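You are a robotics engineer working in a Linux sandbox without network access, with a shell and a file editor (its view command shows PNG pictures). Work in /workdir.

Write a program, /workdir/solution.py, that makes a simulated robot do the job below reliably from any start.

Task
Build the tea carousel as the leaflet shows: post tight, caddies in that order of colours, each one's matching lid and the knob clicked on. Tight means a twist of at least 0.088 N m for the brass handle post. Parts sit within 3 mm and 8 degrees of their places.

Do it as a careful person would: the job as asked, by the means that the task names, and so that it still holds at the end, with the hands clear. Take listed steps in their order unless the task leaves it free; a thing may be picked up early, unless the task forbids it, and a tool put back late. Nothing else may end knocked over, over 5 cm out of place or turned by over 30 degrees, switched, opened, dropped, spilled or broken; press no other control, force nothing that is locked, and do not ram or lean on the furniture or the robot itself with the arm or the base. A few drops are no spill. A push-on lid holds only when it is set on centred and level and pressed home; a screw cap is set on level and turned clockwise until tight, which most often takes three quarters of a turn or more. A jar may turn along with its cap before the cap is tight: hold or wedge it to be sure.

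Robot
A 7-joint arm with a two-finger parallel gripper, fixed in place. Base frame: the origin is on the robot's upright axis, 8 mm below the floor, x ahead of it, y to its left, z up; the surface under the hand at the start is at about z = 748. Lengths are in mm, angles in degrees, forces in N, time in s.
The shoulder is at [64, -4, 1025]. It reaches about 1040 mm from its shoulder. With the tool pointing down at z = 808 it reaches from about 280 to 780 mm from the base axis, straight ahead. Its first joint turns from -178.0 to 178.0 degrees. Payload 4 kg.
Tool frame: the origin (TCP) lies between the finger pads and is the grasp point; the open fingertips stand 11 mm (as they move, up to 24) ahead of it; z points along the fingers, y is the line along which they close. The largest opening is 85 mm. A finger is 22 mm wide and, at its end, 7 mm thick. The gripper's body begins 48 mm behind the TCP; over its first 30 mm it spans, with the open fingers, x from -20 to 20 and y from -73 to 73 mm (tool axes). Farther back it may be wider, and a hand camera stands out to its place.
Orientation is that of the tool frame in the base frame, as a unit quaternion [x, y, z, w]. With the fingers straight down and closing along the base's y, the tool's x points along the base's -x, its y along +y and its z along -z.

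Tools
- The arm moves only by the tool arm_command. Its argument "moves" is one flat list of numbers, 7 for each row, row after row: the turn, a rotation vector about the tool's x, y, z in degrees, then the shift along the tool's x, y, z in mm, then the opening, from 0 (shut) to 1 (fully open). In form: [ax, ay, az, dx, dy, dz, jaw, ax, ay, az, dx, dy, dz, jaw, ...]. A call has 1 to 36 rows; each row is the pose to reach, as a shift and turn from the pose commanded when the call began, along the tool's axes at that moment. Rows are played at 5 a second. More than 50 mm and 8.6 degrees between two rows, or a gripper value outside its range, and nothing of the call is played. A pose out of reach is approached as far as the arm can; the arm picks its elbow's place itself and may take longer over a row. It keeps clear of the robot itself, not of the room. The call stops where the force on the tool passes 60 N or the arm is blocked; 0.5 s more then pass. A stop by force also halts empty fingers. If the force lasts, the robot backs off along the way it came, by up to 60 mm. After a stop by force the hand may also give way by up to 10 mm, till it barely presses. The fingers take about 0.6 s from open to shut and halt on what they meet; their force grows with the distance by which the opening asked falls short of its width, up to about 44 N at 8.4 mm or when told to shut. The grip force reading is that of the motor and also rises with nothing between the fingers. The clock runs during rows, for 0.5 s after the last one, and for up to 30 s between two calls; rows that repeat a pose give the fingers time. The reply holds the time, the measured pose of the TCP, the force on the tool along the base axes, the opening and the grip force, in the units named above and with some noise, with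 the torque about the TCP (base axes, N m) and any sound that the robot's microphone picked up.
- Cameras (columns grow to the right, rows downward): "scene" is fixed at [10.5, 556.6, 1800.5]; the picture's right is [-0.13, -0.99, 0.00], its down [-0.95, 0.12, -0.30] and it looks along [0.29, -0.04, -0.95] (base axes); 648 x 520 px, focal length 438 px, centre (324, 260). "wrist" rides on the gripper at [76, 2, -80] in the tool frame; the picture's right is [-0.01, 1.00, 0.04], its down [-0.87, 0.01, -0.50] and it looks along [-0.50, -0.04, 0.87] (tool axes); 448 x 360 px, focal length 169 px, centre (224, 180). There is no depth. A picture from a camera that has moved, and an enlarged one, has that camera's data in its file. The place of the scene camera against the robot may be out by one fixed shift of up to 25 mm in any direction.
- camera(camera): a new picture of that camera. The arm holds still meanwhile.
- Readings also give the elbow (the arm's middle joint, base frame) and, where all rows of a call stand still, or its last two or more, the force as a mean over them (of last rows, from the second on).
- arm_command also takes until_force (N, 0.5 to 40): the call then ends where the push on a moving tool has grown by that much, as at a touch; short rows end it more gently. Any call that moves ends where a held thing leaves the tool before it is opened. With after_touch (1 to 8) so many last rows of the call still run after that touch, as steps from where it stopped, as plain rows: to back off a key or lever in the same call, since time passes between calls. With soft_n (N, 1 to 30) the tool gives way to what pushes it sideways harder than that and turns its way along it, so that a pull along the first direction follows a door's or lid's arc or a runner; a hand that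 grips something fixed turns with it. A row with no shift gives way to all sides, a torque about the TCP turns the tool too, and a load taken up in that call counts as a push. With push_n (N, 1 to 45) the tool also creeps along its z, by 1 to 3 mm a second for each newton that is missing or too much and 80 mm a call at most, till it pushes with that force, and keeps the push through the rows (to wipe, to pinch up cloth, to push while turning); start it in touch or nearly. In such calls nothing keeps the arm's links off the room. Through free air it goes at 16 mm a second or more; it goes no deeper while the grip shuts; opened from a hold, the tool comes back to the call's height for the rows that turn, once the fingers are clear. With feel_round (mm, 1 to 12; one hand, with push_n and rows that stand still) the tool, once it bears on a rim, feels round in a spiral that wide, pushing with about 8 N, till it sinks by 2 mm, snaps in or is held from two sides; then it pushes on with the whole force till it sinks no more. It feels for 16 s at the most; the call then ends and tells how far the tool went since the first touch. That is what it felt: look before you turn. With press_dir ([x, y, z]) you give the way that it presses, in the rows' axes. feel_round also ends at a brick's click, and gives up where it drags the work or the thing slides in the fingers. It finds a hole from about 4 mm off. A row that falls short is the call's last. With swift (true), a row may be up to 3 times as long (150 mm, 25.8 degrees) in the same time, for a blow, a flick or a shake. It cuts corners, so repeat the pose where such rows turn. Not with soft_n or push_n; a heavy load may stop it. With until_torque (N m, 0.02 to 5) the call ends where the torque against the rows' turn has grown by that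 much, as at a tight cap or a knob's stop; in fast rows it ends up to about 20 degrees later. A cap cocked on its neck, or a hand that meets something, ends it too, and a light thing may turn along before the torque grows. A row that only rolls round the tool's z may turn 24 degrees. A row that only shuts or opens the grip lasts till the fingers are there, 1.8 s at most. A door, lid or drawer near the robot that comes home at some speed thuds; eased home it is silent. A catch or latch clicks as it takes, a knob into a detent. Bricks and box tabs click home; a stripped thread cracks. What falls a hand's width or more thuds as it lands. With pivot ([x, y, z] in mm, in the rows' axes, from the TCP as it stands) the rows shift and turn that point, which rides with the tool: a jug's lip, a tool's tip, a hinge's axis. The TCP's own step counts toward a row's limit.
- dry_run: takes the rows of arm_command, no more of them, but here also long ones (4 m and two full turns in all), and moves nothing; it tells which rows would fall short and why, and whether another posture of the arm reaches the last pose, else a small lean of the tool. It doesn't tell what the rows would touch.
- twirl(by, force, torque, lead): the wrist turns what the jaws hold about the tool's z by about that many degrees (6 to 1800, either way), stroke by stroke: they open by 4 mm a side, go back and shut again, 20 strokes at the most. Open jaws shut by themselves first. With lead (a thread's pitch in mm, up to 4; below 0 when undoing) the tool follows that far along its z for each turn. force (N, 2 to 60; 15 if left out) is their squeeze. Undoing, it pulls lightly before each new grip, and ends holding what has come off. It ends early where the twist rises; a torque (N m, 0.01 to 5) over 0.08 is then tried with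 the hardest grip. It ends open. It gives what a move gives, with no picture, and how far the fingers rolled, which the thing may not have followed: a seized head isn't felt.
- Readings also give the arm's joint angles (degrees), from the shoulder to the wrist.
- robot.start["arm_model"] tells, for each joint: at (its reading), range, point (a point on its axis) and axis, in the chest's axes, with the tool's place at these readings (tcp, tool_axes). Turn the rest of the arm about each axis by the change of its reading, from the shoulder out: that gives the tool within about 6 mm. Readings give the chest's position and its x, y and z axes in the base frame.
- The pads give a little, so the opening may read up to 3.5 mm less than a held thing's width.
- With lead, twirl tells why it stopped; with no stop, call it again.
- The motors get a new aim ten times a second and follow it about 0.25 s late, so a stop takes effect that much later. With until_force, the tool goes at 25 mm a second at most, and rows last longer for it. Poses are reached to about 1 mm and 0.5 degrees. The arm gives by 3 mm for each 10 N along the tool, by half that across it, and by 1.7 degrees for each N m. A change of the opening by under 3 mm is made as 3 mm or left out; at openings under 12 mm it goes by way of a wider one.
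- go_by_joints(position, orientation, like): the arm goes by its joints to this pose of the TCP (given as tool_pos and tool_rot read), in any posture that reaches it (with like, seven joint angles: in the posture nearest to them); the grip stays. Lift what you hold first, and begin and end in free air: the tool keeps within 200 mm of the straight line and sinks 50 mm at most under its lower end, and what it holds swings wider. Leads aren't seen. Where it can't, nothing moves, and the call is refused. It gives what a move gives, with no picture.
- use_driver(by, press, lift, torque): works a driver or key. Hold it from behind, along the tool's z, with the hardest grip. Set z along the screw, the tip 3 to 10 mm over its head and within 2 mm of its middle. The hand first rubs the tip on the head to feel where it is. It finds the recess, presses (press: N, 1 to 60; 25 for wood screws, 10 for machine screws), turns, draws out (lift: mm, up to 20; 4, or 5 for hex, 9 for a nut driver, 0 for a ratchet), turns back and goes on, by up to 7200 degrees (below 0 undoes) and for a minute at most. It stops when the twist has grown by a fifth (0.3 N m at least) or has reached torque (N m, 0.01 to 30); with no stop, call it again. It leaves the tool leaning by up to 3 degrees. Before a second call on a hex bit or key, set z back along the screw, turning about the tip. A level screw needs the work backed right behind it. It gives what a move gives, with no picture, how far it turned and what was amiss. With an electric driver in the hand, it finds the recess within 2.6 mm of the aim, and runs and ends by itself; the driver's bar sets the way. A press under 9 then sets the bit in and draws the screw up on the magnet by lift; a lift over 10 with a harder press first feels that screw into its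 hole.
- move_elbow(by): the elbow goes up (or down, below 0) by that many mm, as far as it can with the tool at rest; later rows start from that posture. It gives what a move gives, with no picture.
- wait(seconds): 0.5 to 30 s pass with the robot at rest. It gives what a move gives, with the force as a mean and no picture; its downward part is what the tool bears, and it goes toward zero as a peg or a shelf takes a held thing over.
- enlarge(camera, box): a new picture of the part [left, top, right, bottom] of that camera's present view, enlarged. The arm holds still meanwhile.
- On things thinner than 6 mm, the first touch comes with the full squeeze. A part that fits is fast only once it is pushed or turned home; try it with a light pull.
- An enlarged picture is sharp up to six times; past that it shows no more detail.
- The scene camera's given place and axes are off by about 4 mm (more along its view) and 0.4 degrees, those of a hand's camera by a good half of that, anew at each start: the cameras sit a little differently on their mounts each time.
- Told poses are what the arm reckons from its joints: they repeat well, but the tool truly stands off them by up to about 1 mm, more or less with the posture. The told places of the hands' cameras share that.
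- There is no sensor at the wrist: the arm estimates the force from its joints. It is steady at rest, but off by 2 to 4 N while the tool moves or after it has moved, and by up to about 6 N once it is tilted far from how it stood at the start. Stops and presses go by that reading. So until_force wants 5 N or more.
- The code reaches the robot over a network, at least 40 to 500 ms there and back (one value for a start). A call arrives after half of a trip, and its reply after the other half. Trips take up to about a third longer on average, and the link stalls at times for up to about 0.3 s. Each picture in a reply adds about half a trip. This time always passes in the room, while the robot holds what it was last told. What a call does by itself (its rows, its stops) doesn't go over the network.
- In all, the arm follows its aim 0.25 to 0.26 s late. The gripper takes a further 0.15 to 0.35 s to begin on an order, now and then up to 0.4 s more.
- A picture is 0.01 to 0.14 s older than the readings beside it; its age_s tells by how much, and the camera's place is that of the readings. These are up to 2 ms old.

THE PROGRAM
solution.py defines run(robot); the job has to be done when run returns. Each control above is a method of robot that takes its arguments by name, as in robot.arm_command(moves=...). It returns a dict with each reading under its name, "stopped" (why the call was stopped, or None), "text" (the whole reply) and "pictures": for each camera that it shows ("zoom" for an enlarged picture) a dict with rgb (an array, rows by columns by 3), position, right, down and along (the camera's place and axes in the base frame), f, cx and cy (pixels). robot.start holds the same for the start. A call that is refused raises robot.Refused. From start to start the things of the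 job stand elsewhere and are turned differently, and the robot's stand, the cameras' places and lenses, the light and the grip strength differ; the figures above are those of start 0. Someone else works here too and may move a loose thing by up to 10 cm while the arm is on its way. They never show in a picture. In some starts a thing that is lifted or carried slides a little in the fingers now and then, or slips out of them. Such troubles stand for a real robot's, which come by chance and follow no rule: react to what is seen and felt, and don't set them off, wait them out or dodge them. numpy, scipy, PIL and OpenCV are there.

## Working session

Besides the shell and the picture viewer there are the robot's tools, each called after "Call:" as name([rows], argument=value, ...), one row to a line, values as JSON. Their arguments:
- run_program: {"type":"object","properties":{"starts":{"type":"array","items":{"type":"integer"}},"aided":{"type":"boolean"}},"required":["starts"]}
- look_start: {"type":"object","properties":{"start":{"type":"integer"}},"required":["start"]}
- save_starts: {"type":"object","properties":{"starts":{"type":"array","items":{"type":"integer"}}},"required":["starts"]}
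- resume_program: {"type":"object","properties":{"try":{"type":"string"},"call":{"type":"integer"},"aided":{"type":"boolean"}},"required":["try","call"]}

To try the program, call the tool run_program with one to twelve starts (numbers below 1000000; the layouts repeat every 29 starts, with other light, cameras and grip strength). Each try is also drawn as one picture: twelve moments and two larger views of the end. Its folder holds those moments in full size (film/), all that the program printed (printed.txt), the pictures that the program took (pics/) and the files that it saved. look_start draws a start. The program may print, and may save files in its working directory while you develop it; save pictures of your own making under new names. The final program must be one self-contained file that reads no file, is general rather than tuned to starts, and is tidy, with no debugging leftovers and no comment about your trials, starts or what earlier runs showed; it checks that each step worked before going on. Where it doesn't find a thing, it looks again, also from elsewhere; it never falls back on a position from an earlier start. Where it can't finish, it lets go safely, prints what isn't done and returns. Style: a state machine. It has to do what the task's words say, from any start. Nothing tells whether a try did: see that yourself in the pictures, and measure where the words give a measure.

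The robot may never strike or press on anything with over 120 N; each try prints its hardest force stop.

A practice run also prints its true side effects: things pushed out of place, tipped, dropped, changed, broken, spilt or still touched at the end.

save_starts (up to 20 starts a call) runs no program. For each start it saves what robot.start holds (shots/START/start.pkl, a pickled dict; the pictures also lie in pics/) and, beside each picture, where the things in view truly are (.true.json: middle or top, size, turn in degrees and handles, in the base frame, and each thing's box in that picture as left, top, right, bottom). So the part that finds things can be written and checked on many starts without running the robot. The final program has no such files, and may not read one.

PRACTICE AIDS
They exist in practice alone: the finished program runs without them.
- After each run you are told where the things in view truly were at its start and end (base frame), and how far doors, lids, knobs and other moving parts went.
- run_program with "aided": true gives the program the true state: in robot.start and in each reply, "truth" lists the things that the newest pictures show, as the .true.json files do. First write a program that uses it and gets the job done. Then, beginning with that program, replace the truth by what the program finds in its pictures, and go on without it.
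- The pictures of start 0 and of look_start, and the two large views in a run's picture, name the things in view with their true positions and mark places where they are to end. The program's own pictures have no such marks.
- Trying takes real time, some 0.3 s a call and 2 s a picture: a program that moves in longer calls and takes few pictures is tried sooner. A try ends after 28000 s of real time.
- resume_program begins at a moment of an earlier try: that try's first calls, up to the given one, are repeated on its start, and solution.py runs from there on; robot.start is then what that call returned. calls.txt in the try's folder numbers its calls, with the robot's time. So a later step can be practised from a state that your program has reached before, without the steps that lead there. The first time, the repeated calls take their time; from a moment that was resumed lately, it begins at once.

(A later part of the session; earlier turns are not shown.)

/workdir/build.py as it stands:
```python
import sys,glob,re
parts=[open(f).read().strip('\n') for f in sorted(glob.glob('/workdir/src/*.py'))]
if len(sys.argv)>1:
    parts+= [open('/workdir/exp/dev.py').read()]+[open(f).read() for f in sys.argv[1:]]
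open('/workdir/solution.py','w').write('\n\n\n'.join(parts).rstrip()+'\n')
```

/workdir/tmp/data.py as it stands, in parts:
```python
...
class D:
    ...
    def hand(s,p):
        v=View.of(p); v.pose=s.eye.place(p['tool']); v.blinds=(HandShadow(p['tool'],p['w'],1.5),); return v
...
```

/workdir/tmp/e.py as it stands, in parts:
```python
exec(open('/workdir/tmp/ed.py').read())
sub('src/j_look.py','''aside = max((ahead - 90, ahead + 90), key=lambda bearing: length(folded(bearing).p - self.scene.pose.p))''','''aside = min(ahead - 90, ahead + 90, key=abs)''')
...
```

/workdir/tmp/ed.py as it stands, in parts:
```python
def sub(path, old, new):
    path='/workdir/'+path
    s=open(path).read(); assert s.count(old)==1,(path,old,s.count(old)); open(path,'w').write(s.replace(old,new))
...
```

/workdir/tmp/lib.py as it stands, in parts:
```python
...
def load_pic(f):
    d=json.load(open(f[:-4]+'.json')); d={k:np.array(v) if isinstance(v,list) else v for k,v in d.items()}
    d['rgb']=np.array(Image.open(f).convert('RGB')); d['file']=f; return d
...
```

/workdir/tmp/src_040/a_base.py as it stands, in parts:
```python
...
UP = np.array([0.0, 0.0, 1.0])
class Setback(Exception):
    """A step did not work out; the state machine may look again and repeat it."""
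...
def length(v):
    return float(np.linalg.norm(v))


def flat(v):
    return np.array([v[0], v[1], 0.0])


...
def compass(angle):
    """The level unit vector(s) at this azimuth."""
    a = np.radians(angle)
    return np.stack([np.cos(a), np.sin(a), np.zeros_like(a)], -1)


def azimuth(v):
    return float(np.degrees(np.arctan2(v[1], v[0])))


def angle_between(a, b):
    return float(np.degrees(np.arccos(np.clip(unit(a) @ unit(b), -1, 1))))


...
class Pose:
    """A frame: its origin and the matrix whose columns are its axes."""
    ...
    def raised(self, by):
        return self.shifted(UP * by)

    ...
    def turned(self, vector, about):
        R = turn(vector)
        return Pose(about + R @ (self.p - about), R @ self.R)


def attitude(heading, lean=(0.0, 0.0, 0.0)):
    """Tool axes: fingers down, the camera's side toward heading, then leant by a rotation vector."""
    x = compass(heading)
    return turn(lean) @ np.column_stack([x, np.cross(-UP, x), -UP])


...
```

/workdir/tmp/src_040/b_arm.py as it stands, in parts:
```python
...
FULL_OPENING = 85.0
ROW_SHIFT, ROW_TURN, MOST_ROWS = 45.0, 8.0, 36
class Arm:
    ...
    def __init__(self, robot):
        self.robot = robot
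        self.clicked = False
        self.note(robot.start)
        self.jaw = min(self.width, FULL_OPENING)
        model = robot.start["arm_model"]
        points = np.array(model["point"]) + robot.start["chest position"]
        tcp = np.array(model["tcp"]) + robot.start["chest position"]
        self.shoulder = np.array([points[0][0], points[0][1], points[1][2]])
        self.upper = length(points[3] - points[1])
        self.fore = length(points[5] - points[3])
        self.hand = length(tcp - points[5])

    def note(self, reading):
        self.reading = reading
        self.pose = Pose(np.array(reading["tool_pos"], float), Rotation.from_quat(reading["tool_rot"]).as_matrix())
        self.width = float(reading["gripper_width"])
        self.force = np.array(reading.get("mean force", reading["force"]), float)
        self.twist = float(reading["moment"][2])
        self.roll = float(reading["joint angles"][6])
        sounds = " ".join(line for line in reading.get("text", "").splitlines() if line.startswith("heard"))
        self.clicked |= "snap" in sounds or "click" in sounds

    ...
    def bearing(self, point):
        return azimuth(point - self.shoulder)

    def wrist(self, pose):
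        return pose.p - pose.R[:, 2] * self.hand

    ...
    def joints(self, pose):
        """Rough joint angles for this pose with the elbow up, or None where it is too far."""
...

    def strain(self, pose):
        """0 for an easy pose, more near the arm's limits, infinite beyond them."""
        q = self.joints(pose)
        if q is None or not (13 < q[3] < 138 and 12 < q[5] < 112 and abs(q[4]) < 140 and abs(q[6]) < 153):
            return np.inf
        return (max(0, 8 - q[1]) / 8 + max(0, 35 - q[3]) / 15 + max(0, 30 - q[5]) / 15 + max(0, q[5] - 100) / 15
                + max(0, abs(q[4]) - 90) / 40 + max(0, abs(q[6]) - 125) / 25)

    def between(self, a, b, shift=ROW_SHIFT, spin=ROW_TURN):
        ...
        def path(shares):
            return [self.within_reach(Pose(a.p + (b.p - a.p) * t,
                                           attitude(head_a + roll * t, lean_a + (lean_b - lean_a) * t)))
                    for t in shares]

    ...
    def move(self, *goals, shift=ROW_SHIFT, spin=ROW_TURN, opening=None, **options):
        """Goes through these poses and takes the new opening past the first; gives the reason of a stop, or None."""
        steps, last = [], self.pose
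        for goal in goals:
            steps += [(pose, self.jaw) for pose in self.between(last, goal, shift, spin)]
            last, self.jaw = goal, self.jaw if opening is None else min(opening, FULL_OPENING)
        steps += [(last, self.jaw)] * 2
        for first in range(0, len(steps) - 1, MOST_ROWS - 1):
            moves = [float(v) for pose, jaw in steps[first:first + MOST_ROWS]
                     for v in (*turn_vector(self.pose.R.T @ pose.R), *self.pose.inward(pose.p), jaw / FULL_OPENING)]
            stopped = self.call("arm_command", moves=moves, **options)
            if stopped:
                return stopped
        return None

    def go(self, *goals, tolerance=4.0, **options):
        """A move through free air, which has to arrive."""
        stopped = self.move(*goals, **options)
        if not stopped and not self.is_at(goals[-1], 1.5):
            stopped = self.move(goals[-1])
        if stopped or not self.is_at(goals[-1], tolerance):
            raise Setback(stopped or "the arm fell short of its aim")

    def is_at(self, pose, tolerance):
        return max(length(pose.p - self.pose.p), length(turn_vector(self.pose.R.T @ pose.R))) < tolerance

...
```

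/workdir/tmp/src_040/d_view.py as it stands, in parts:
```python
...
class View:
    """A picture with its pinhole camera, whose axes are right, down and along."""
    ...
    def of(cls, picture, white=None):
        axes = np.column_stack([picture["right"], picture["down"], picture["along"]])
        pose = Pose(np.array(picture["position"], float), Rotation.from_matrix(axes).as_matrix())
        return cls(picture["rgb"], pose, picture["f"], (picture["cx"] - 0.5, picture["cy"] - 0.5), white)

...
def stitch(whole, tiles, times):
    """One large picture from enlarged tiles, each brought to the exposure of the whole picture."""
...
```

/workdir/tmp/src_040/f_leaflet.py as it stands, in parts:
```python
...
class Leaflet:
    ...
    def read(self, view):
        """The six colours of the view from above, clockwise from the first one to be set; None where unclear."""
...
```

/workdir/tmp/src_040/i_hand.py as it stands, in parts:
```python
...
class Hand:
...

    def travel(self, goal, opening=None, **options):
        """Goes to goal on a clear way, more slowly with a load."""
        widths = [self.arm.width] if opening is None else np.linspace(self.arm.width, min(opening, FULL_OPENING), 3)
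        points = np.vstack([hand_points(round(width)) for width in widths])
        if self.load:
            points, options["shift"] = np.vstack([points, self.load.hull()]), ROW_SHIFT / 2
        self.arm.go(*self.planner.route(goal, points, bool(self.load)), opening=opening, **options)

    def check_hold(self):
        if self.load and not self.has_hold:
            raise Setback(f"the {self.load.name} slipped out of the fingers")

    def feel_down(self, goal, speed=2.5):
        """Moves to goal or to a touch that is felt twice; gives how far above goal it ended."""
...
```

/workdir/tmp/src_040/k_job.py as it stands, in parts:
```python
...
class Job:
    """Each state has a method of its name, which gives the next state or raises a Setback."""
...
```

View /workdir/runs/045_start28/film.png

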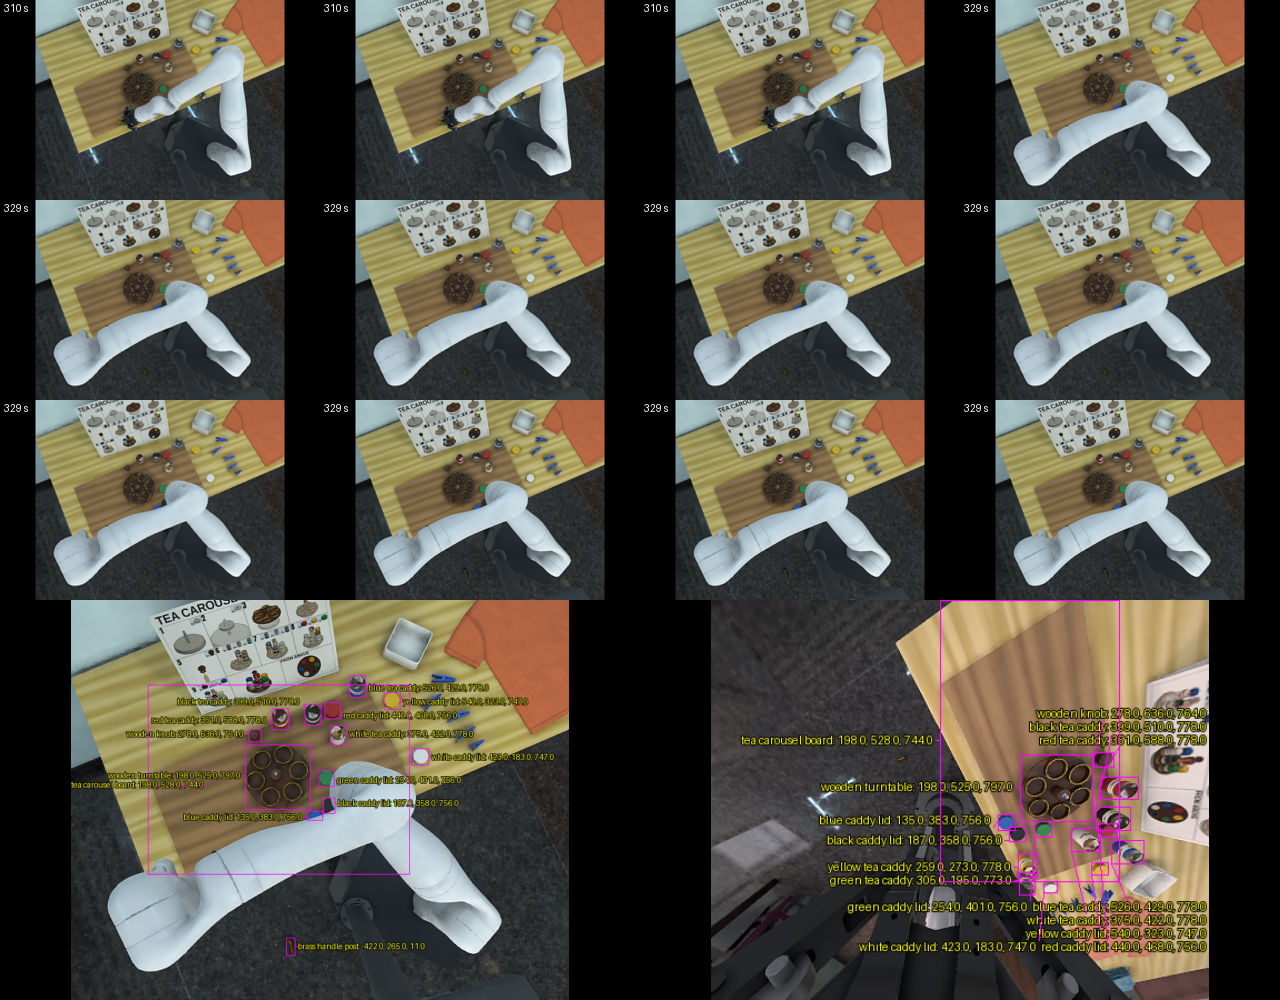

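```bash
cd /workdir && export OMP_NUM_THREADS=1 && cat > tmp/e1.py <<'E'
exec(open('/workdir/tmp/ed.py').read())
A='/workdir/src/b_arm.py'
sub(A,'''        self.clicked = False
        self.note(robot.start)
        self.jaw = min(self.width, FULL_OPENING)
        model = robot.start["arm_model"]
        points = np.array(model["point"]) + robot.start["chest position"]
        tcp = np.array(model["tcp"]) + robot.start["chest position"]
''','''        self.clicked = False
        self.missed = []  # the poses of which the arm has fallen short
        self.note(robot.start)
        self.jaw = min(self.width, FULL_OPENING)
        model = robot.start["arm_model"]
        points = np.array(model["point"]) + robot.start["chest position"]
        tcp = np.array(model["tcp"]) + robot.start["chest position"]
        self.hinges = list(zip(points, np.array(model["axis"]), model["at"]))
        self.first_pose = Pose(tcp, np.transpose(model["tool_axes"]))
''')
sub(A,'''        self.roll = float(reading["joint angles"][6])
''','''        self.angles = np.array(reading["joint angles"], float)
        self.bend, self.roll = self.angles[5:]
''')
sub(A,'''    def strain(self, pose):
        """0 for an easy pose, more near the arm's limits, infinite beyond them."""
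        q = self.joints(pose)
        if q is None or not (13 < q[3] < 138 and 12 < q[5] < 112 and abs(q[4]) < 140 and abs(q[6]) < 153):
            return np.inf
        return (max(0, 8 - q[1]) / 8 + max(0, 35 - q[3]) / 15 + max(0, 30 - q[5]) / 15 + max(0, q[5] - 100) / 15
                + max(0, abs(q[4]) - 90) / 40 + max(0, abs(q[6]) - 125) / 25)
''','''    def least_bend(self, pose):
        """The wrist's bend in this pose with the elbow at its worst; about 0 the wrist may snap over backward."""
        to_wrist = self.wrist(pose) - self.shoulder
        span = length(to_wrist)
        at_wrist = np.arccos((self.fore ** 2 + span ** 2 - self.upper ** 2) / (2 * self.fore * span))
        return angle_between(pose.R[:, 2], to_wrist) - np.degrees(at_wrist)

    def strain(self, pose):
        """0 for an easy pose, more near the arm's limits, infinite beyond them."""
        q = self.joints(pose)
        if q is None or not (13 < q[3] < 138 and 12 < q[5] < 112 and abs(q[4]) < 140 and abs(q[6]) < 153):
            return np.inf
        misses = sum(length(flat(pose.p - old.p)) < 40 and np.trace(pose.R.T @ old.R) > 2.85 for old in self.missed)
        return (max(0, 8 - q[1]) / 8 + max(0, 35 - q[3]) / 15 + max(0, 30 - q[5]) / 15 + max(0, q[5] - 100) / 15
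                + max(0, abs(q[4]) - 90) / 40 + max(0, abs(q[6]) - 125) / 25
                + np.clip(10 - self.least_bend(pose), 0, 10) / 3 + 4 * misses)
''')
sub(A,'''            stopped = self.call("arm_command", moves=moves, **options)
            if stopped:
                return stopped
        return None
''','''            stopped = self.call("arm_command", moves=moves, **options)
            if stopped or not self.is_at(rows[-1][0], ROW_TURN):
                return stopped
        return None
''')
sub(A,'''            moves = [float(v) for pose, jaw in steps[first:first + MOST_ROWS]
''','''            rows = steps[first:first + MOST_ROWS]
            moves = [float(v) for pose, jaw in rows
''')
sub(A,'''        if not stopped and not self.is_at(goals[-1], 1.5):
            stopped = self.move(goals[-1])
        if stopped or not self.is_at(goals[-1], tolerance):
            raise Setback(stopped or "the arm fell short of its aim")
''','''        if not stopped and not self.is_at(goals[-1], 1.5) and length(flat(goals[-1].p - self.pose.p)) < 60:
            stopped = self.move(goals[-1])
        if stopped or not self.is_at(goals[-1], tolerance):
            self.missed.append(goals[-1])
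            raise Setback(stopped or "the arm fell short of its aim")

    def regain_posture(self):
        """Goes by the joints into the usual posture for the present pose; the hand swings out on the way."""
        for angles in np.linspace(self.angles, self.joints(self.pose), 4)[1:]:
            pose = self.first_pose
            for (point, axis, first), angle in zip(self.hinges[::-1], angles[::-1]):
                pose = pose.turned(axis * (angle - first), point)
            self.call("go_by_joints", position=pose.p.tolist(), like=angles.tolist(),
                      orientation=Rotation.from_matrix(pose.R).as_quat().tolist())
''')
H='/workdir/src/i_hand.py'
sub(H,'''    def travel(self, goal, opening=None, **options):
        """Goes to goal on a clear way, more slowly with a load."""
''','''    def travel(self, goal, opening=None, **options):
        """Goes to goal; a wrist that has snapped over backward is first put right, high above the bench."""
        arm = self.arm
        if arm.bend < 0:
            out = compass(arm.bearing(arm.pose.p))
            self.go_clear(Pose(flat(arm.shoulder) + out * 520 + UP * (self.bench.level + 330),
                               attitude(azimuth(out), np.cross(out, UP) * 35)), tolerance=100.0)
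            arm.regain_posture()
        self.go_clear(goal, opening, **options)

    def go_clear(self, goal, opening=None, **options):
        """Goes to goal on a clear way, more slowly with a load."""
''')
E
python3 tmp/e1.py && cat > exp/stuck.py <<'E'
def run(robot):
    J=Job(robot); arm=J.arm; arm.jaw=0
    def show(w): print(w,arm.pose.p.round().tolist(),np.round(arm.reading['joint angles']).tolist(),'model',arm.joints(arm.pose).round().tolist(),arm.reading['stopped'],[l for l in arm.reading['text'].splitlines() if 'reach' in l],arm.reading['t'],arm.width)
    call=arm.call
    def c(control,**k): r=call(control,**k); show(control); return r
    arm.call=c
    show('start')
    J.hand.travel(arm.pose.raised(-20))
E
python3 build.py exp/stuck.py
```

```text
Traceback (most recent call last):
  File "/workdir/tmp/e1.py", line 3, in <module>
    sub(A,'''        self.clicked = False
    ~~~^^^^^^^^^^^^^^^^^^^^^^^^^^^^^^^^^^
  File "<string>", line 3, in sub
FileNotFoundError: [Errno 2] No such file or directory: '/workdir//workdir/src/b_arm.py'
```

Call:
resume_program(try="040_start28", call=123)

```text
start 28: the program ran to its end; ended at 329 s after 4 calls; force stops 0; side effects: tea post on the floor; picture: runs/046_start28/film.png
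truly, at the start (base frame, mm): marble carousel foot middle [200.0, 526.0, 790.0], turned -58.0 degrees; steel bearing middle [-129.0, 668.0, 752.0], turned -144.0 degrees; wooden turntable middle [44.0, 709.0, 770.0], turned 82.0 degrees; green tea caddy middle [305.0, 195.0, 773.0], turned 136.0 degrees; yellow tea caddy middle [259.0, 273.0, 778.0], turned 15.0 degrees; red tea caddy middle [351.0, 588.0, 778.0], turned 130.0 degrees; blue tea caddy middle [526.0, 429.0, 778.0], turned -119.0 degrees; white tea caddy middle [375.0, 422.0, 778.0], turned -67.0 degrees; black tea caddy middle [399.0, 510.0, 778.0], turned 79.0 degrees; brass handle post middle [5.0, 521.0, 760.0], turned -49.0 degrees; wooden knob middle [278.0, 636.0, 764.0], turned 0.0 degrees; green caddy lid middle [254.0, 401.0, 756.0], turned -154.0 degrees; yellow caddy lid middle [540.0, 323.0, 747.0], turned -110.0 degrees; red caddy lid middle [440.0, 468.0, 756.0], turned 129.0 degrees; blue caddy lid middle [135.0, 383.0, 756.0], turned -111.0 degrees; white caddy lid middle [423.0, 183.0, 747.0], turned -17.0 degrees
truly, at the end (base frame, mm): wooden turntable middle [198.0, 525.0, 797.0], turned 8.0 degrees; green tea caddy middle [305.0, 195.0, 773.0], turned 136.0 degrees; yellow tea caddy middle [259.0, 273.0, 778.0], turned 15.0 degrees; red tea caddy middle [351.0, 588.0, 778.0], turned 130.0 degrees; blue tea caddy middle [526.0, 429.0, 778.0], turned -119.0 degrees; white tea caddy middle [375.0, 422.0, 778.0], turned -67.0 degrees; black tea caddy middle [399.0, 510.0, 778.0], turned 79.0 degrees; brass handle post middle [-422.0, 265.0, 11.0], turned -53.0 degrees; wooden knob middle [278.0, 636.0, 764.0], turned 0.0 degrees; green caddy lid middle [254.0, 401.0, 756.0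], turned -154.0 degrees; yellow caddy lid middle [540.0, 323.0, 747.0], turned -110.0 degrees; red caddy lid middle [440.0, 468.0, 756.0], turned 129.0 degrees; blue caddy lid middle [135.0, 383.0, 756.0], turned -111.0 degrees; white caddy lid middle [423.0, 183.0, 747.0], turned -17.0 degrees; black caddy lid middle [187.0, 358.0, 756.0], turned 93.0 degrees; tea carousel board middle [198.0, 528.0, 744.0], turned -42.0 degrees
start [-96.0, 619.0, 880.0] [108.0, 76.0, -59.0, 47.0, -84.0, -111.0, 48.0] model [125.0, 65.0, 0.0, 48.0, 47.0, 88.0, -123.0] None ["out of reach, approached as far as the arm can: row 29 (row 29: the arm would meet the robot's body; short by 5.0 mm and 4.0 degrees)"] 319.3
['stopped', 'text', 't', 'tool_pos', 'tool_rot', 'force', 'moment', 'gripper_width', 'gripper_force', 'joint angles', 'elbow', 'out of reach, approached as far as the arm can', "joints allow a turn about the tool's z of", 'chest position', 'chest axes', 'pictures', 'arm_model']
upright [-95.0, 619.0, 940.0] [85.0, 68.0, -81.0, 45.0, -112.0, -99.0, 63.0] model [104.0, 51.0, 0.0, 47.0, -0.0, 82.0, -91.0] None [] 321.9
high [-63.0, 486.0, 1080.0] [49.0, 53.0, -114.0, 110.0, -97.0, -80.0, 113.0] model [104.0, 2.0, 0.0, 111.0, 1.0, 27.0, -1.0] None [] 326.0
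EXC it found no way there; nothing moved
up [-62.0, 484.0, 1080.0] [71.0, 52.0, -94.0, 65.0, -124.0, -108.0, 141.0] model [104.0, 26.0, 0.0, 67.0, 0.0, 87.0, -0.0] None [] 328.5
```

```bash
cd /workdir && export OMP_NUM_THREADS=1 && cat tmp/ed.py && sed -i "s#'/workdir/src/#'src/#" tmp/e1.py && python3 tmp/e1.py && cat > exp/stuck.py <<'E'
def run(robot):
    J=Job(robot); arm=J.arm; arm.jaw=0
    def show(w): print(w,arm.pose.p.round().tolist(),np.round(arm.reading['joint angles']).tolist(),'model',arm.joints(arm.pose).round().tolist(),arm.reading['stopped'],[l for l in arm.reading['text'].splitlines() if 'reach' in l],arm.reading['t'],arm.width)
    call=arm.call
    def c(control,**k): r=call(control,**k); show(control); return r
    arm.call=c
    show('start')
    J.hand.travel(arm.pose.raised(-20))
E
python3 build.py exp/stuck.py && grep -c regain_posture solution.py
```

```text
def sub(path, old, new):
    path='/workdir/'+path
    s=open(path).read(); assert s.count(old)==1,(path,old,s.count(old)); open(path,'w').write(s.replace(old,new))
def between(path, start, end, new):
    path='/workdir/'+path
    s=open(path).read(); assert s.count(start)==1,(path,start,s.count(start)); a=s.index(start); b=s.index(end,a+1) if end else len(s)
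    open(path,'w').write(s[:a]+new+s[b:])
2
```

Call:
resume_program(try="040_start28", call=123)

```text
start 28: the program crashed; ended at 319 s after 1 calls; force stops 0; side effects: tea post is still touched; picture: runs/047_start28/film.png
truly, at the start (base frame, mm): marble carousel foot middle [200.0, 526.0, 790.0], turned -58.0 degrees; steel bearing middle [-129.0, 668.0, 752.0], turned -144.0 degrees; wooden turntable middle [44.0, 709.0, 770.0], turned 82.0 degrees; green tea caddy middle [305.0, 195.0, 773.0], turned 136.0 degrees; yellow tea caddy middle [259.0, 273.0, 778.0], turned 15.0 degrees; red tea caddy middle [351.0, 588.0, 778.0], turned 130.0 degrees; blue tea caddy middle [526.0, 429.0, 778.0], turned -119.0 degrees; white tea caddy middle [375.0, 422.0, 778.0], turned -67.0 degrees; black tea caddy middle [399.0, 510.0, 778.0], turned 79.0 degrees; brass handle post middle [5.0, 521.0, 760.0], turned -49.0 degrees; wooden knob middle [278.0, 636.0, 764.0], turned 0.0 degrees; green caddy lid middle [254.0, 401.0, 756.0], turned -154.0 degrees; yellow caddy lid middle [540.0, 323.0, 747.0], turned -110.0 degrees; red caddy lid middle [440.0, 468.0, 756.0], turned 129.0 degrees; blue caddy lid middle [135.0, 383.0, 756.0], turned -111.0 degrees; white caddy lid middle [423.0, 183.0, 747.0], turned -17.0 degrees
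truly, at the end (base frame, mm): marble carousel foot middle [199.0, 525.0, 790.0], turned -58.0 degrees; wooden turntable middle [198.0, 525.0, 797.0], turned 8.0 degrees; green tea caddy middle [305.0, 195.0, 773.0], turned 136.0 degrees; yellow tea caddy middle [259.0, 273.0, 778.0], turned 15.0 degrees; red tea caddy middle [351.0, 588.0, 778.0], turned 130.0 degrees; blue tea caddy middle [526.0, 429.0, 778.0], turned -119.0 degrees; white tea caddy middle [375.0, 422.0, 778.0], turned -67.0 degrees; black tea caddy middle [399.0, 510.0, 778.0], turned 79.0 degrees; brass handle post middle [-78.0, 625.0, 874.0], turned -151.0 degrees; wooden knob middle [278.0, 636.0, 764.0], turned 0.0 degrees; green caddy lid middle [254.0, 401.0, 756.0], turned -154.0 degrees; yellow caddy lid middle [540.0, 323.0, 747.0], turned -110.0 degrees; red caddy lid middle [440.0, 468.0, 756.0], turned 129.0 degrees; blue caddy lid middle [135.0, 383.0, 756.0], turned -111.0 degrees; white caddy lid middle [423.0, 183.0, 747.0], turned -17.0 degrees; black caddy lid middle [187.0, 358.0, 756.0], turned 93.0 degrees
Traceback (most recent call last):
  File "solution.py", line 2513, in run
    J=Job(robot); arm=J.arm; arm.jaw=0
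  File "solution.py", line 2105, in __init__
    self.lookout = Lookout(self.hand, self.eye)
                   ~~~~~~~^^^^^^^^^^^^^^^^^^^^^
  File "solution.py", line 1780, in __init__
    self.scene = View.of(self.arm.robot.start["pictures"]["scene"])
                         ~~~~~~~~~~~~~~~~~~~~~~~~~~~~~~~~^^^^^^^^^
KeyError: 'scene'
```

```bash
cd /workdir && grep '^#' runs/041_start79/log.txt | cut -c1-170 | head -60; ls runs/041_start79/pics | head -30; cat tmp/data.py; cat src/f_leaflet.py
```

```text
# STATE MEASURE foot n 1 t 0.0 real 0
# SETBACK MEASURE foot the foot is not in sight
# STATE RECOVER foot n 13 t 9.8 real 44
# STATE MEASURE foot n 16 t 44.3 real 60
# SETBACK MEASURE foot the foot is not in sight
# STATE RECOVER foot n 28 t 52.5 real 101
# STATE MEASURE foot n 31 t 87.0 real 117
# STATE READ foot n 61 t 173.2 real 231
# STATE SURVEY leaflet n 61 t 173.2 real 232
# id 63 g1.06 t0 -> black caddy [458.4, 461.4, 748.6] t0.4 q0.71 e333 d 16.5 | black tea caddy [0.4, 1.3, -0.9] t0
# id 65 g1.02 t0 -> red caddy [378.5, 516.4, 748.7] t0.4 q0.74 e348 d 15.7 | red tea caddy [0.6, 1.2, -0.8] t0
# id 68 g0.99 t0 -> green caddy [535.1, 283.3, 740.4] t0.4 q0.77 e373 d 13.1 | green tea caddy [1.1, 0.1, -1.1] t0
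# id 71 g0.42 t0 -> blue caddy [98.2, 441.8, 802.6] t143.1 q0.43 e39 d 27.4 | blue caddy lid [19.1, -7.1, 23.8] t20
# id 73 g0.43 t143 -> blue lid [65.3, 459.0, 747.0] t19.6 q0.74 e183 d 33.3 | blue caddy lid [-0.4, 0.2, -2.1] t20
# id 75 g0.74 t20 -> blue lid [65.9, 459.5, 747.4] t20.2 q0.60 e129 d 0.8 | blue caddy lid [0.2, 0.6, -1.7] t20
# id 78 g0.38 t0 -> red lid [403.8, 247.0, 748.7] t0.4 q0.77 e189 d 32.4 | red caddy lid [0.8, 0.0, -1.0] t0
# id 80 g0.36 t0 -> black lid [580.3, 377.4, 745.6] t16.4 q0.63 e141 d 34.4 | nothing
# id 82 g0.63 t16 -> black lid [580.2, 378.0, 745.8] t16.0 q0.63 e141 d 0.7 | nothing
# SETBACK SURVEY leaflet the arm fell short of its aim
# STATE RECOVER leaflet n 84 t 282.3 real 358
# STATE RETIRE leaflet n 84 t 282.3 real 358
# STATE REPORT leaflet n 88 t 288.9 real 362
# END real 362
000_scene.json
000_scene.png
000_wrist.json
000_wrist.png
001_wrist.json
001_wrist.png
004_scene.json
004_scene.png
005_zoom.json
005_zoom.png
006_zoom.json
006_zoom.png
007_zoom.json
007_zoom.png
008_zoom.json
008_zoom.png
009_zoom.json
009_zoom.png
010_zoom.json
010_zoom.png
011_zoom.json
011_zoom.png
012_zoom.json
012_zoom.png
013_zoom.json
013_zoom.png
021_scene.json
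021_scene.png
022_zoom.json
022_zoom.png
exec(open('/workdir/tmp/lib.py').read())
STARTS=[0,1,2,3,4,5,6,7,8,9,10,11,12,15]
class FakeArm(Arm):
    def __init__(s): s.shoulder=np.array([60,0,1025.]); s.upper=420.8; s.fore=314.3; s.hand=310
def short(n):
    w=n.split()
    return (w[0]+' '+w[-1]) if w[-1] in('lid','caddy') else w[-1]
class D:
    def __init__(s,i):
        s.i=i; P=s.P=load_run(('012' if i in(1,15) else '013')+f'_start{i}/../'+('012' if i in(1,15) else '013')+f'_start{i}/.')
        s.T={}
        for t in json.load(open(f'/workdir/shots/{i}/pics/000_scene.true.json'))['things']: s.T[short(t['name'])]=t
        for p in P:
            for n,t in p['truth'].items(): s.T[short(n)]=t
        s.size=(s.T['turntable']['size'][0]+s.T['foot']['size'][0])/324
        e=s.eye=HandCamera.__new__(HandCamera); e.plain=View.of(P[0]); tool=P[0]['tool']
        e.told=Pose(tool.inward(e.plain.pose.p),tool.R.T@e.plain.pose.R); e.error=np.zeros(6); e.arm=FakeArm()
        f=s.T['foot']; s.foot=Part('foot',Pose(np.array([*f['centre'][:2],(f['foot_top_z'][0]+f['foot_top_z'][1]+f['centre'][2])/3-43*s.size]),np.eye(3)),s.size)
        if os.path.exists(f'/workdir/tmp/cal{i}.pkl'): e.error,s.cp,s.cs=pickle.load(open(f'/workdir/tmp/cal{i}.pkl','rb'))
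    def hand(s,p):
        v=View.of(p); v.pose=s.eye.place(p['tool']); v.blinds=(HandShadow(p['tool'],p['w'],1.5),); return v
    def mos(s,k): return stitch(s.P[k],s.P[k+1:k+10],3)
    def scene(s): return View.of(s.mos(1))
    def over(s,k): return s.hand(s.mos([11,21,31,47][k]))
    def shots(s): return s.P[41:47]
np.set_printoptions(linewidth=200,suppress=True)
def cached(i):
    f=f'/workdir/tmp/d{i}.pkl'
    if not os.path.exists(f):
        d=D(i); m=[d.mos(k) for k in (1,11,21,31,47) if k<len(d.P)]
        for x in m: x['rgb']=np.clip(x['rgb']+.5,0,255).astype('u1')
        v=View.of(m[0]); foot=Part('foot',Pose(d.cp,np.eye(3)),d.cs)
        g=max((fit(foot.at(foot.pose.shifted([a,b,0])),[v],(8,8,20),.3) for a in(-15,0,15) for b in (-15,0,15)),key=lambda p:p.quality); g=fit(g,[v],(3,3,12),.3)
        print(i,'scene shift',(foot.pose.p-g.pose.p).round(1),round(g.quality,2))
        m[0]['position']=m[0]['position']+foot.pose.p-g.pose.p
        pickle.dump((d.T,foot,m,[None]+[d.eye.place(x['tool']) for x in m[1:]]),open(f,'wb'))
    T,foot,m,ps=pickle.load(open(f,'rb'))
    def view(k):
        v=View.of(m[k])
        if k: v.pose=ps[k]; v.blinds=(HandShadow(m[k]['tool'],m[k]['w'],1.5),)
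        return v
    return T,foot,view
def setup(i,k=0):
    T,foot,view=cached(i); v=view(k)
    if len(foot.skin(v)): v.white=np.percentile(sample(v.rgb,v.project(foot.skin(v))),65,axis=0)
    known=[Part(a,Pose(p,R),s,c) for a,p,R,s,c in pickle.load(open(f'/workdir/tmp/k{i}.pkl','rb'))]
    return T,foot,v,known

# ---------------------------------------------------------------- the leaflet and other things on the bench

INKS = {"red": (0.64, 0.18, 0.18), "yellow": (0.85, 0.68, 0.17), "green": (0.20, 0.46, 0.27),
        "blue": (0.18, 0.31, 0.58), "white": (0.86, 0.85, 0.81), "black": (0.17, 0.17, 0.18),
        "wood": (0.29, 0.19, 0.15)}
DOT_CIRCLE = 23.5


@dataclass
class Leaflet:
    """The sheet on its stand. Its frame: x along the lower edge to the reader's right, y up the sheet."""
    pose: Pose
    width: float
    name = "leaflet"

    @property
    def height(self):
        return 0.72 * self.width

    def hull(self):
        return self.pose.outward([(x, y, 0) for x in (0, self.width) for y in (0, self.height)])

    def distance(self, points):
        own = self.pose.inward(points)
        outside = np.maximum([0, -20, -150] - own, own - [self.width, self.height, 0])
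        return np.linalg.norm(np.maximum(outside, 0), axis=-1) + np.minimum(outside.max(-1), 0)

    @classmethod
    def find(cls, view, middle, bearing):
        """Looks beyond middle, a place on the bench top, for the sheet's lower edge, and then for its slope."""
        def is_paper(points):
            colours = view.colours(points)
            return (colours.min(-1) > 0.6) & (colours.min(-1) > 0.82 * colours.max(-1))

        places = grid(middle, 560, 1.5)
        paper = cv2.morphologyEx(np.uint8(is_paper(places) & view.covers(places)), cv2.MORPH_CLOSE, np.ones((5, 5)))
        rims = [c[:, 0] for c in cv2.findContours(paper, cv2.RETR_EXTERNAL, cv2.CHAIN_APPROX_NONE)[0]
                if cv2.contourArea(c) > 12000]
        if not rims:
            return None
        rim = places[tuple(np.vstack(rims).T[::-1])]
        rim = rim[view.covers(rim, 12)] - middle
        lines = []
        for away in compass(bearing + np.arange(-75, 75, 0.5)):
            facing = rim[~is_paper(middle + rim - 5 * away) & (np.linalg.norm(rim, axis=1) < 400)]
            votes = np.convolve(np.histogram(facing @ away, np.arange(70, 380))[0], np.ones(3), "same")
            lines.append((votes.max(), 70.5 + votes.argmax(), away))
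        votes, offset, away = max(lines, key=lambda line: line[0])
        right = np.cross(away, UP)
        along = np.arange(-500.0, 500.0)
        strip = middle + away * (offset + 4) + along[:, None] * right
        unbroken = ndimage.binary_closing(ndimage.binary_opening(is_paper(strip), np.ones(9)), np.ones(70))
        runs, _ = ndimage.label(unbroken)
        if votes < 80 or not runs.any():
            return None
        start, end = along[runs == np.bincount(runs)[1:].argmax() + 1][[0, -1]]

        def sloped(angle):
            rising = turn(right * angle) @ away
            axes = np.column_stack([right, rising, np.cross(right, rising)])
            return cls(Pose(middle + away * offset + right * start, axes), end - start)

        def side_contrast(sheet):
            sides = [(4, 1), (-4, -1), (sheet.width - 4, 1), (sheet.width + 4, -1)]
            return sum(sign * is_paper(sheet.pose.outward([(x, y, 0) for y in range(10, 220, 3)])).sum()
                       for x, sign in sides)

        slopes = np.arange(40.0, 90.0)
        contrast = ndimage.gaussian_filter1d([float(side_contrast(sloped(angle))) for angle in slopes], 2.0)
        return sloped(slopes[contrast.argmax()])

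    def read(self, view):
        """The six colours of the view from above, clockwise from the first one to be set; None where unclear."""
        x, y = np.meshgrid(np.arange(0.0, self.width), np.arange(0.0, self.height))
        points = self.pose.outward(np.dstack([x, y, np.zeros_like(x)]))
        colours, covered = view.colours(points), view.covers(points)
        if covered.sum() < 5000:
            return None
        colours /= np.percentile(colours[covered], 70, axis=0)
        inks = np.dstack([likeness(colours, [ink]) * covered for ink in INKS.values()]) ** 0.5
        inks = cv2.blur(inks * (inks == inks.max(2, keepdims=True)), (9, 9))
        offsets = np.round(DOT_CIRCLE * compass(120.0 - 60.0 * np.arange(6))[:, :2]).astype(int)
        dots = np.array([np.roll(inks[..., :6], -offset, (1, 0)) for offset in offsets])
        merit = dots.max(0).sum(2) + dots.max(3).sum(0) + 3 * inks[..., 6]
        row, column = np.unravel_index(merit.argmax(), merit.shape)
        matches = dots[:, row, column]
        places, paints = linear_sum_assignment(-matches)
        if np.sort(matches[places, paints])[1] < 0.3:
            return None
        return [list(INKS)[paint] for paint in paints]


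class Clutter:
    """Whatever else stands out from the wood in a view: taken as blocks, the larger the taller."""
    name = "clutter"
    STEP = 2.0

    def __init__(self, view, middle, explained):
        places = grid(middle, 620, self.STEP)
        self.corner = places[0, 0]
        hue, saturation, value = cv2.split(cv2.cvtColor(np.float32(view.colours(places)), cv2.COLOR_RGB2HSV))
        pale, dyed = (saturation < 0.14) & (value > 0.5), (saturation > 0.35) & (hue > 90) & (hue < 330) & (value > 0.2)
        known = ndimage.binary_dilation(silhouettes(view, explained, places), iterations=3)
        mask = ndimage.binary_opening((pale | dyed) & view.covers(places) & ~known, np.ones((2, 2)))
        blobs, _ = ndimage.label(ndimage.binary_fill_holes(ndimage.binary_closing(mask, iterations=2)))
        areas = np.bincount(blobs.ravel()) * self.STEP ** 2
        areas[0] = 0
        self.layers = [(ndimage.distance_transform_edt(areas[blobs] < least).astype(np.float32) * self.STEP, top)
                       for least, top in ((150, 25.0), (3000, 55.0)) if areas.max() >= least]

    def distance(self, points):
        own = points - self.corner
        gaps = [np.hypot(sample(plan, own[..., :2] / self.STEP), np.maximum(own[..., 2] - top, 0))
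                for plan, top in self.layers]
        return reduce(np.minimum, gaps, np.full(own.shape[:-1], 500.0))
```

```bash
cd /workdir && export OMP_NUM_THREADS=1 && sed -i 's/^    J=Job(robot)/    robot.start["pictures"]=robot.camera(camera="scene")["pictures"]; J=Job(robot)/' exp/stuck.py && python3 build.py exp/stuck.py && cat > tmp/o1.py <<'E'
exec(open('/workdir/tmp/data.py').read())
def mosaic(run,k=0):
    fs=sorted(glob.glob(f'/workdir/runs/{run}/pics/*.png'),key=lambda f:int(os.path.basename(f).split('_')[0]))
    i=[j for j,f in enumerate(fs) if f.endswith('scene.png') and not os.path.basename(f).startswith('000')][k]
    return stitch(load_pic(fs[i]),[load_pic(f) for f in fs[i+1:i+10]],3)
E
cat > tmp/o2.py <<'E'
exec(open('/workdir/tmp/o1.py').read())
m=mosaic('041_start79'); v=View.of(m); print(v.pose.p,v.pose.R[:,2],v.white,v.grain)
Image.fromarray(np.clip(m['rgb'],0,255).astype('u1')).resize((1296,1040)).save('/workdir/tmp/a.png')
E
python3 tmp/o2.py
```

```text
[ 440.6 -497.2 1677.4] [-0.1252264   0.73624019 -0.66503288] [226.44978 202.17488 208.75525] 0.005497086606919765
```

Call:
resume_program(try="040_start28", call=123)

```text
start 28: the program crashed; ended at 328 s after 5 calls; force stops 0; side effects: tea post is still touched; picture: runs/048_start28/film.png
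truly, at the start (base frame, mm): marble carousel foot middle [200.0, 526.0, 790.0], turned -58.0 degrees; steel bearing middle [-129.0, 668.0, 752.0], turned -144.0 degrees; wooden turntable middle [44.0, 709.0, 770.0], turned 82.0 degrees; green tea caddy middle [305.0, 195.0, 773.0], turned 136.0 degrees; yellow tea caddy middle [259.0, 273.0, 778.0], turned 15.0 degrees; red tea caddy middle [351.0, 588.0, 778.0], turned 130.0 degrees; blue tea caddy middle [526.0, 429.0, 778.0], turned -119.0 degrees; white tea caddy middle [375.0, 422.0, 778.0], turned -67.0 degrees; black tea caddy middle [399.0, 510.0, 778.0], turned 79.0 degrees; brass handle post middle [5.0, 521.0, 760.0], turned -49.0 degrees; wooden knob middle [278.0, 636.0, 764.0], turned 0.0 degrees; green caddy lid middle [254.0, 401.0, 756.0], turned -154.0 degrees; yellow caddy lid middle [540.0, 323.0, 747.0], turned -110.0 degrees; red caddy lid middle [440.0, 468.0, 756.0], turned 129.0 degrees; blue caddy lid middle [135.0, 383.0, 756.0], turned -111.0 degrees; white caddy lid middle [423.0, 183.0, 747.0], turned -17.0 degrees
truly, at the end (base frame, mm): wooden turntable middle [198.0, 525.0, 797.0], turned 8.0 degrees; green tea caddy middle [305.0, 195.0, 773.0], turned 136.0 degrees; yellow tea caddy middle [259.0, 273.0, 778.0], turned 15.0 degrees; red tea caddy middle [351.0, 588.0, 778.0], turned 130.0 degrees; blue tea caddy middle [526.0, 429.0, 778.0], turned -119.0 degrees; white tea caddy middle [375.0, 422.0, 778.0], turned -67.0 degrees; black tea caddy middle [399.0, 510.0, 778.0], turned 79.0 degrees; brass handle post middle [-194.0, 641.0, 1126.0], turned -61.0 degrees; wooden knob middle [278.0, 636.0, 764.0], turned 0.0 degrees; green caddy lid middle [254.0, 401.0,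 756.0], turned -154.0 degrees; yellow caddy lid middle [540.0, 323.0, 747.0], turned -110.0 degrees; red caddy lid middle [440.0, 468.0, 756.0], turned 129.0 degrees; blue caddy lid middle [135.0, 383.0, 756.0], turned -111.0 degrees; white caddy lid middle [423.0, 183.0, 747.0], turned -17.0 degrees; black caddy lid middle [187.0, 358.0, 756.0], turned 93.0 degrees
start [-96.0, 619.0, 880.0] [108.0, 76.0, -59.0, 47.0, -84.0, -111.0, 48.0] model [125.0, 65.0, 0.0, 48.0, 47.0, 88.0, -123.0] None ["out of reach, approached as far as the arm can: row 29 (row 29: the arm would meet the robot's body; short by 5.0 mm and 4.0 degrees)"] 319.3 21.3
arm_command [-66.0, 505.0, 1078.0] [50.0, 50.0, -108.0, 103.0, -103.0, -76.0, 120.0] model [104.0, 7.0, 0.0, 104.0, -0.0, 34.0, 0.0] None [] 324.6 21.3
go_by_joints [-189.0, 622.0, 1127.0] [70.0, 33.0, -68.0, 103.0, -70.0, -36.0, 79.0] model [114.0, 17.0, 0.0, 104.0, 135.0, 8.0, -145.0] None [] 327.6 21.3
Traceback (most recent call last):
  File "solution.py", line 2519, in run
    J.hand.travel(arm.pose.raised(-20))
    ~~~~~~~~~~~~~^^^^^^^^^^^^^^^^^^^^^^
  File "solution.py", line 1578, in travel
    arm.regain_posture()
    ~~~~~~~~~~~~~~~~~~^^
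  File "solution.py", line 275, in regain_posture
    self.call("go_by_joints", position=pose.p.tolist(), like=angles.tolist(),
    ~~~~~~~~~^^^^^^^^^^^^^^^^^^^^^^^^^^^^^^^^^^^^^^^^^^^^^^^^^^^^^^^^^^^^^^^^
  File "solution.py", line 2516, in c
    def c(control,**k): r=call(control,**k); show(control); return r
                          ~~~~^^^^^^^^^^^^^
  File "solution.py", line 174, in call
    self.note(getattr(self.robot, control)(**arguments))
              ~~~~~~~~~~~~~~~~~~~~~~~~~~~~^^^^^^^^^^^^^
Refused: it found no way there; nothing moved
```

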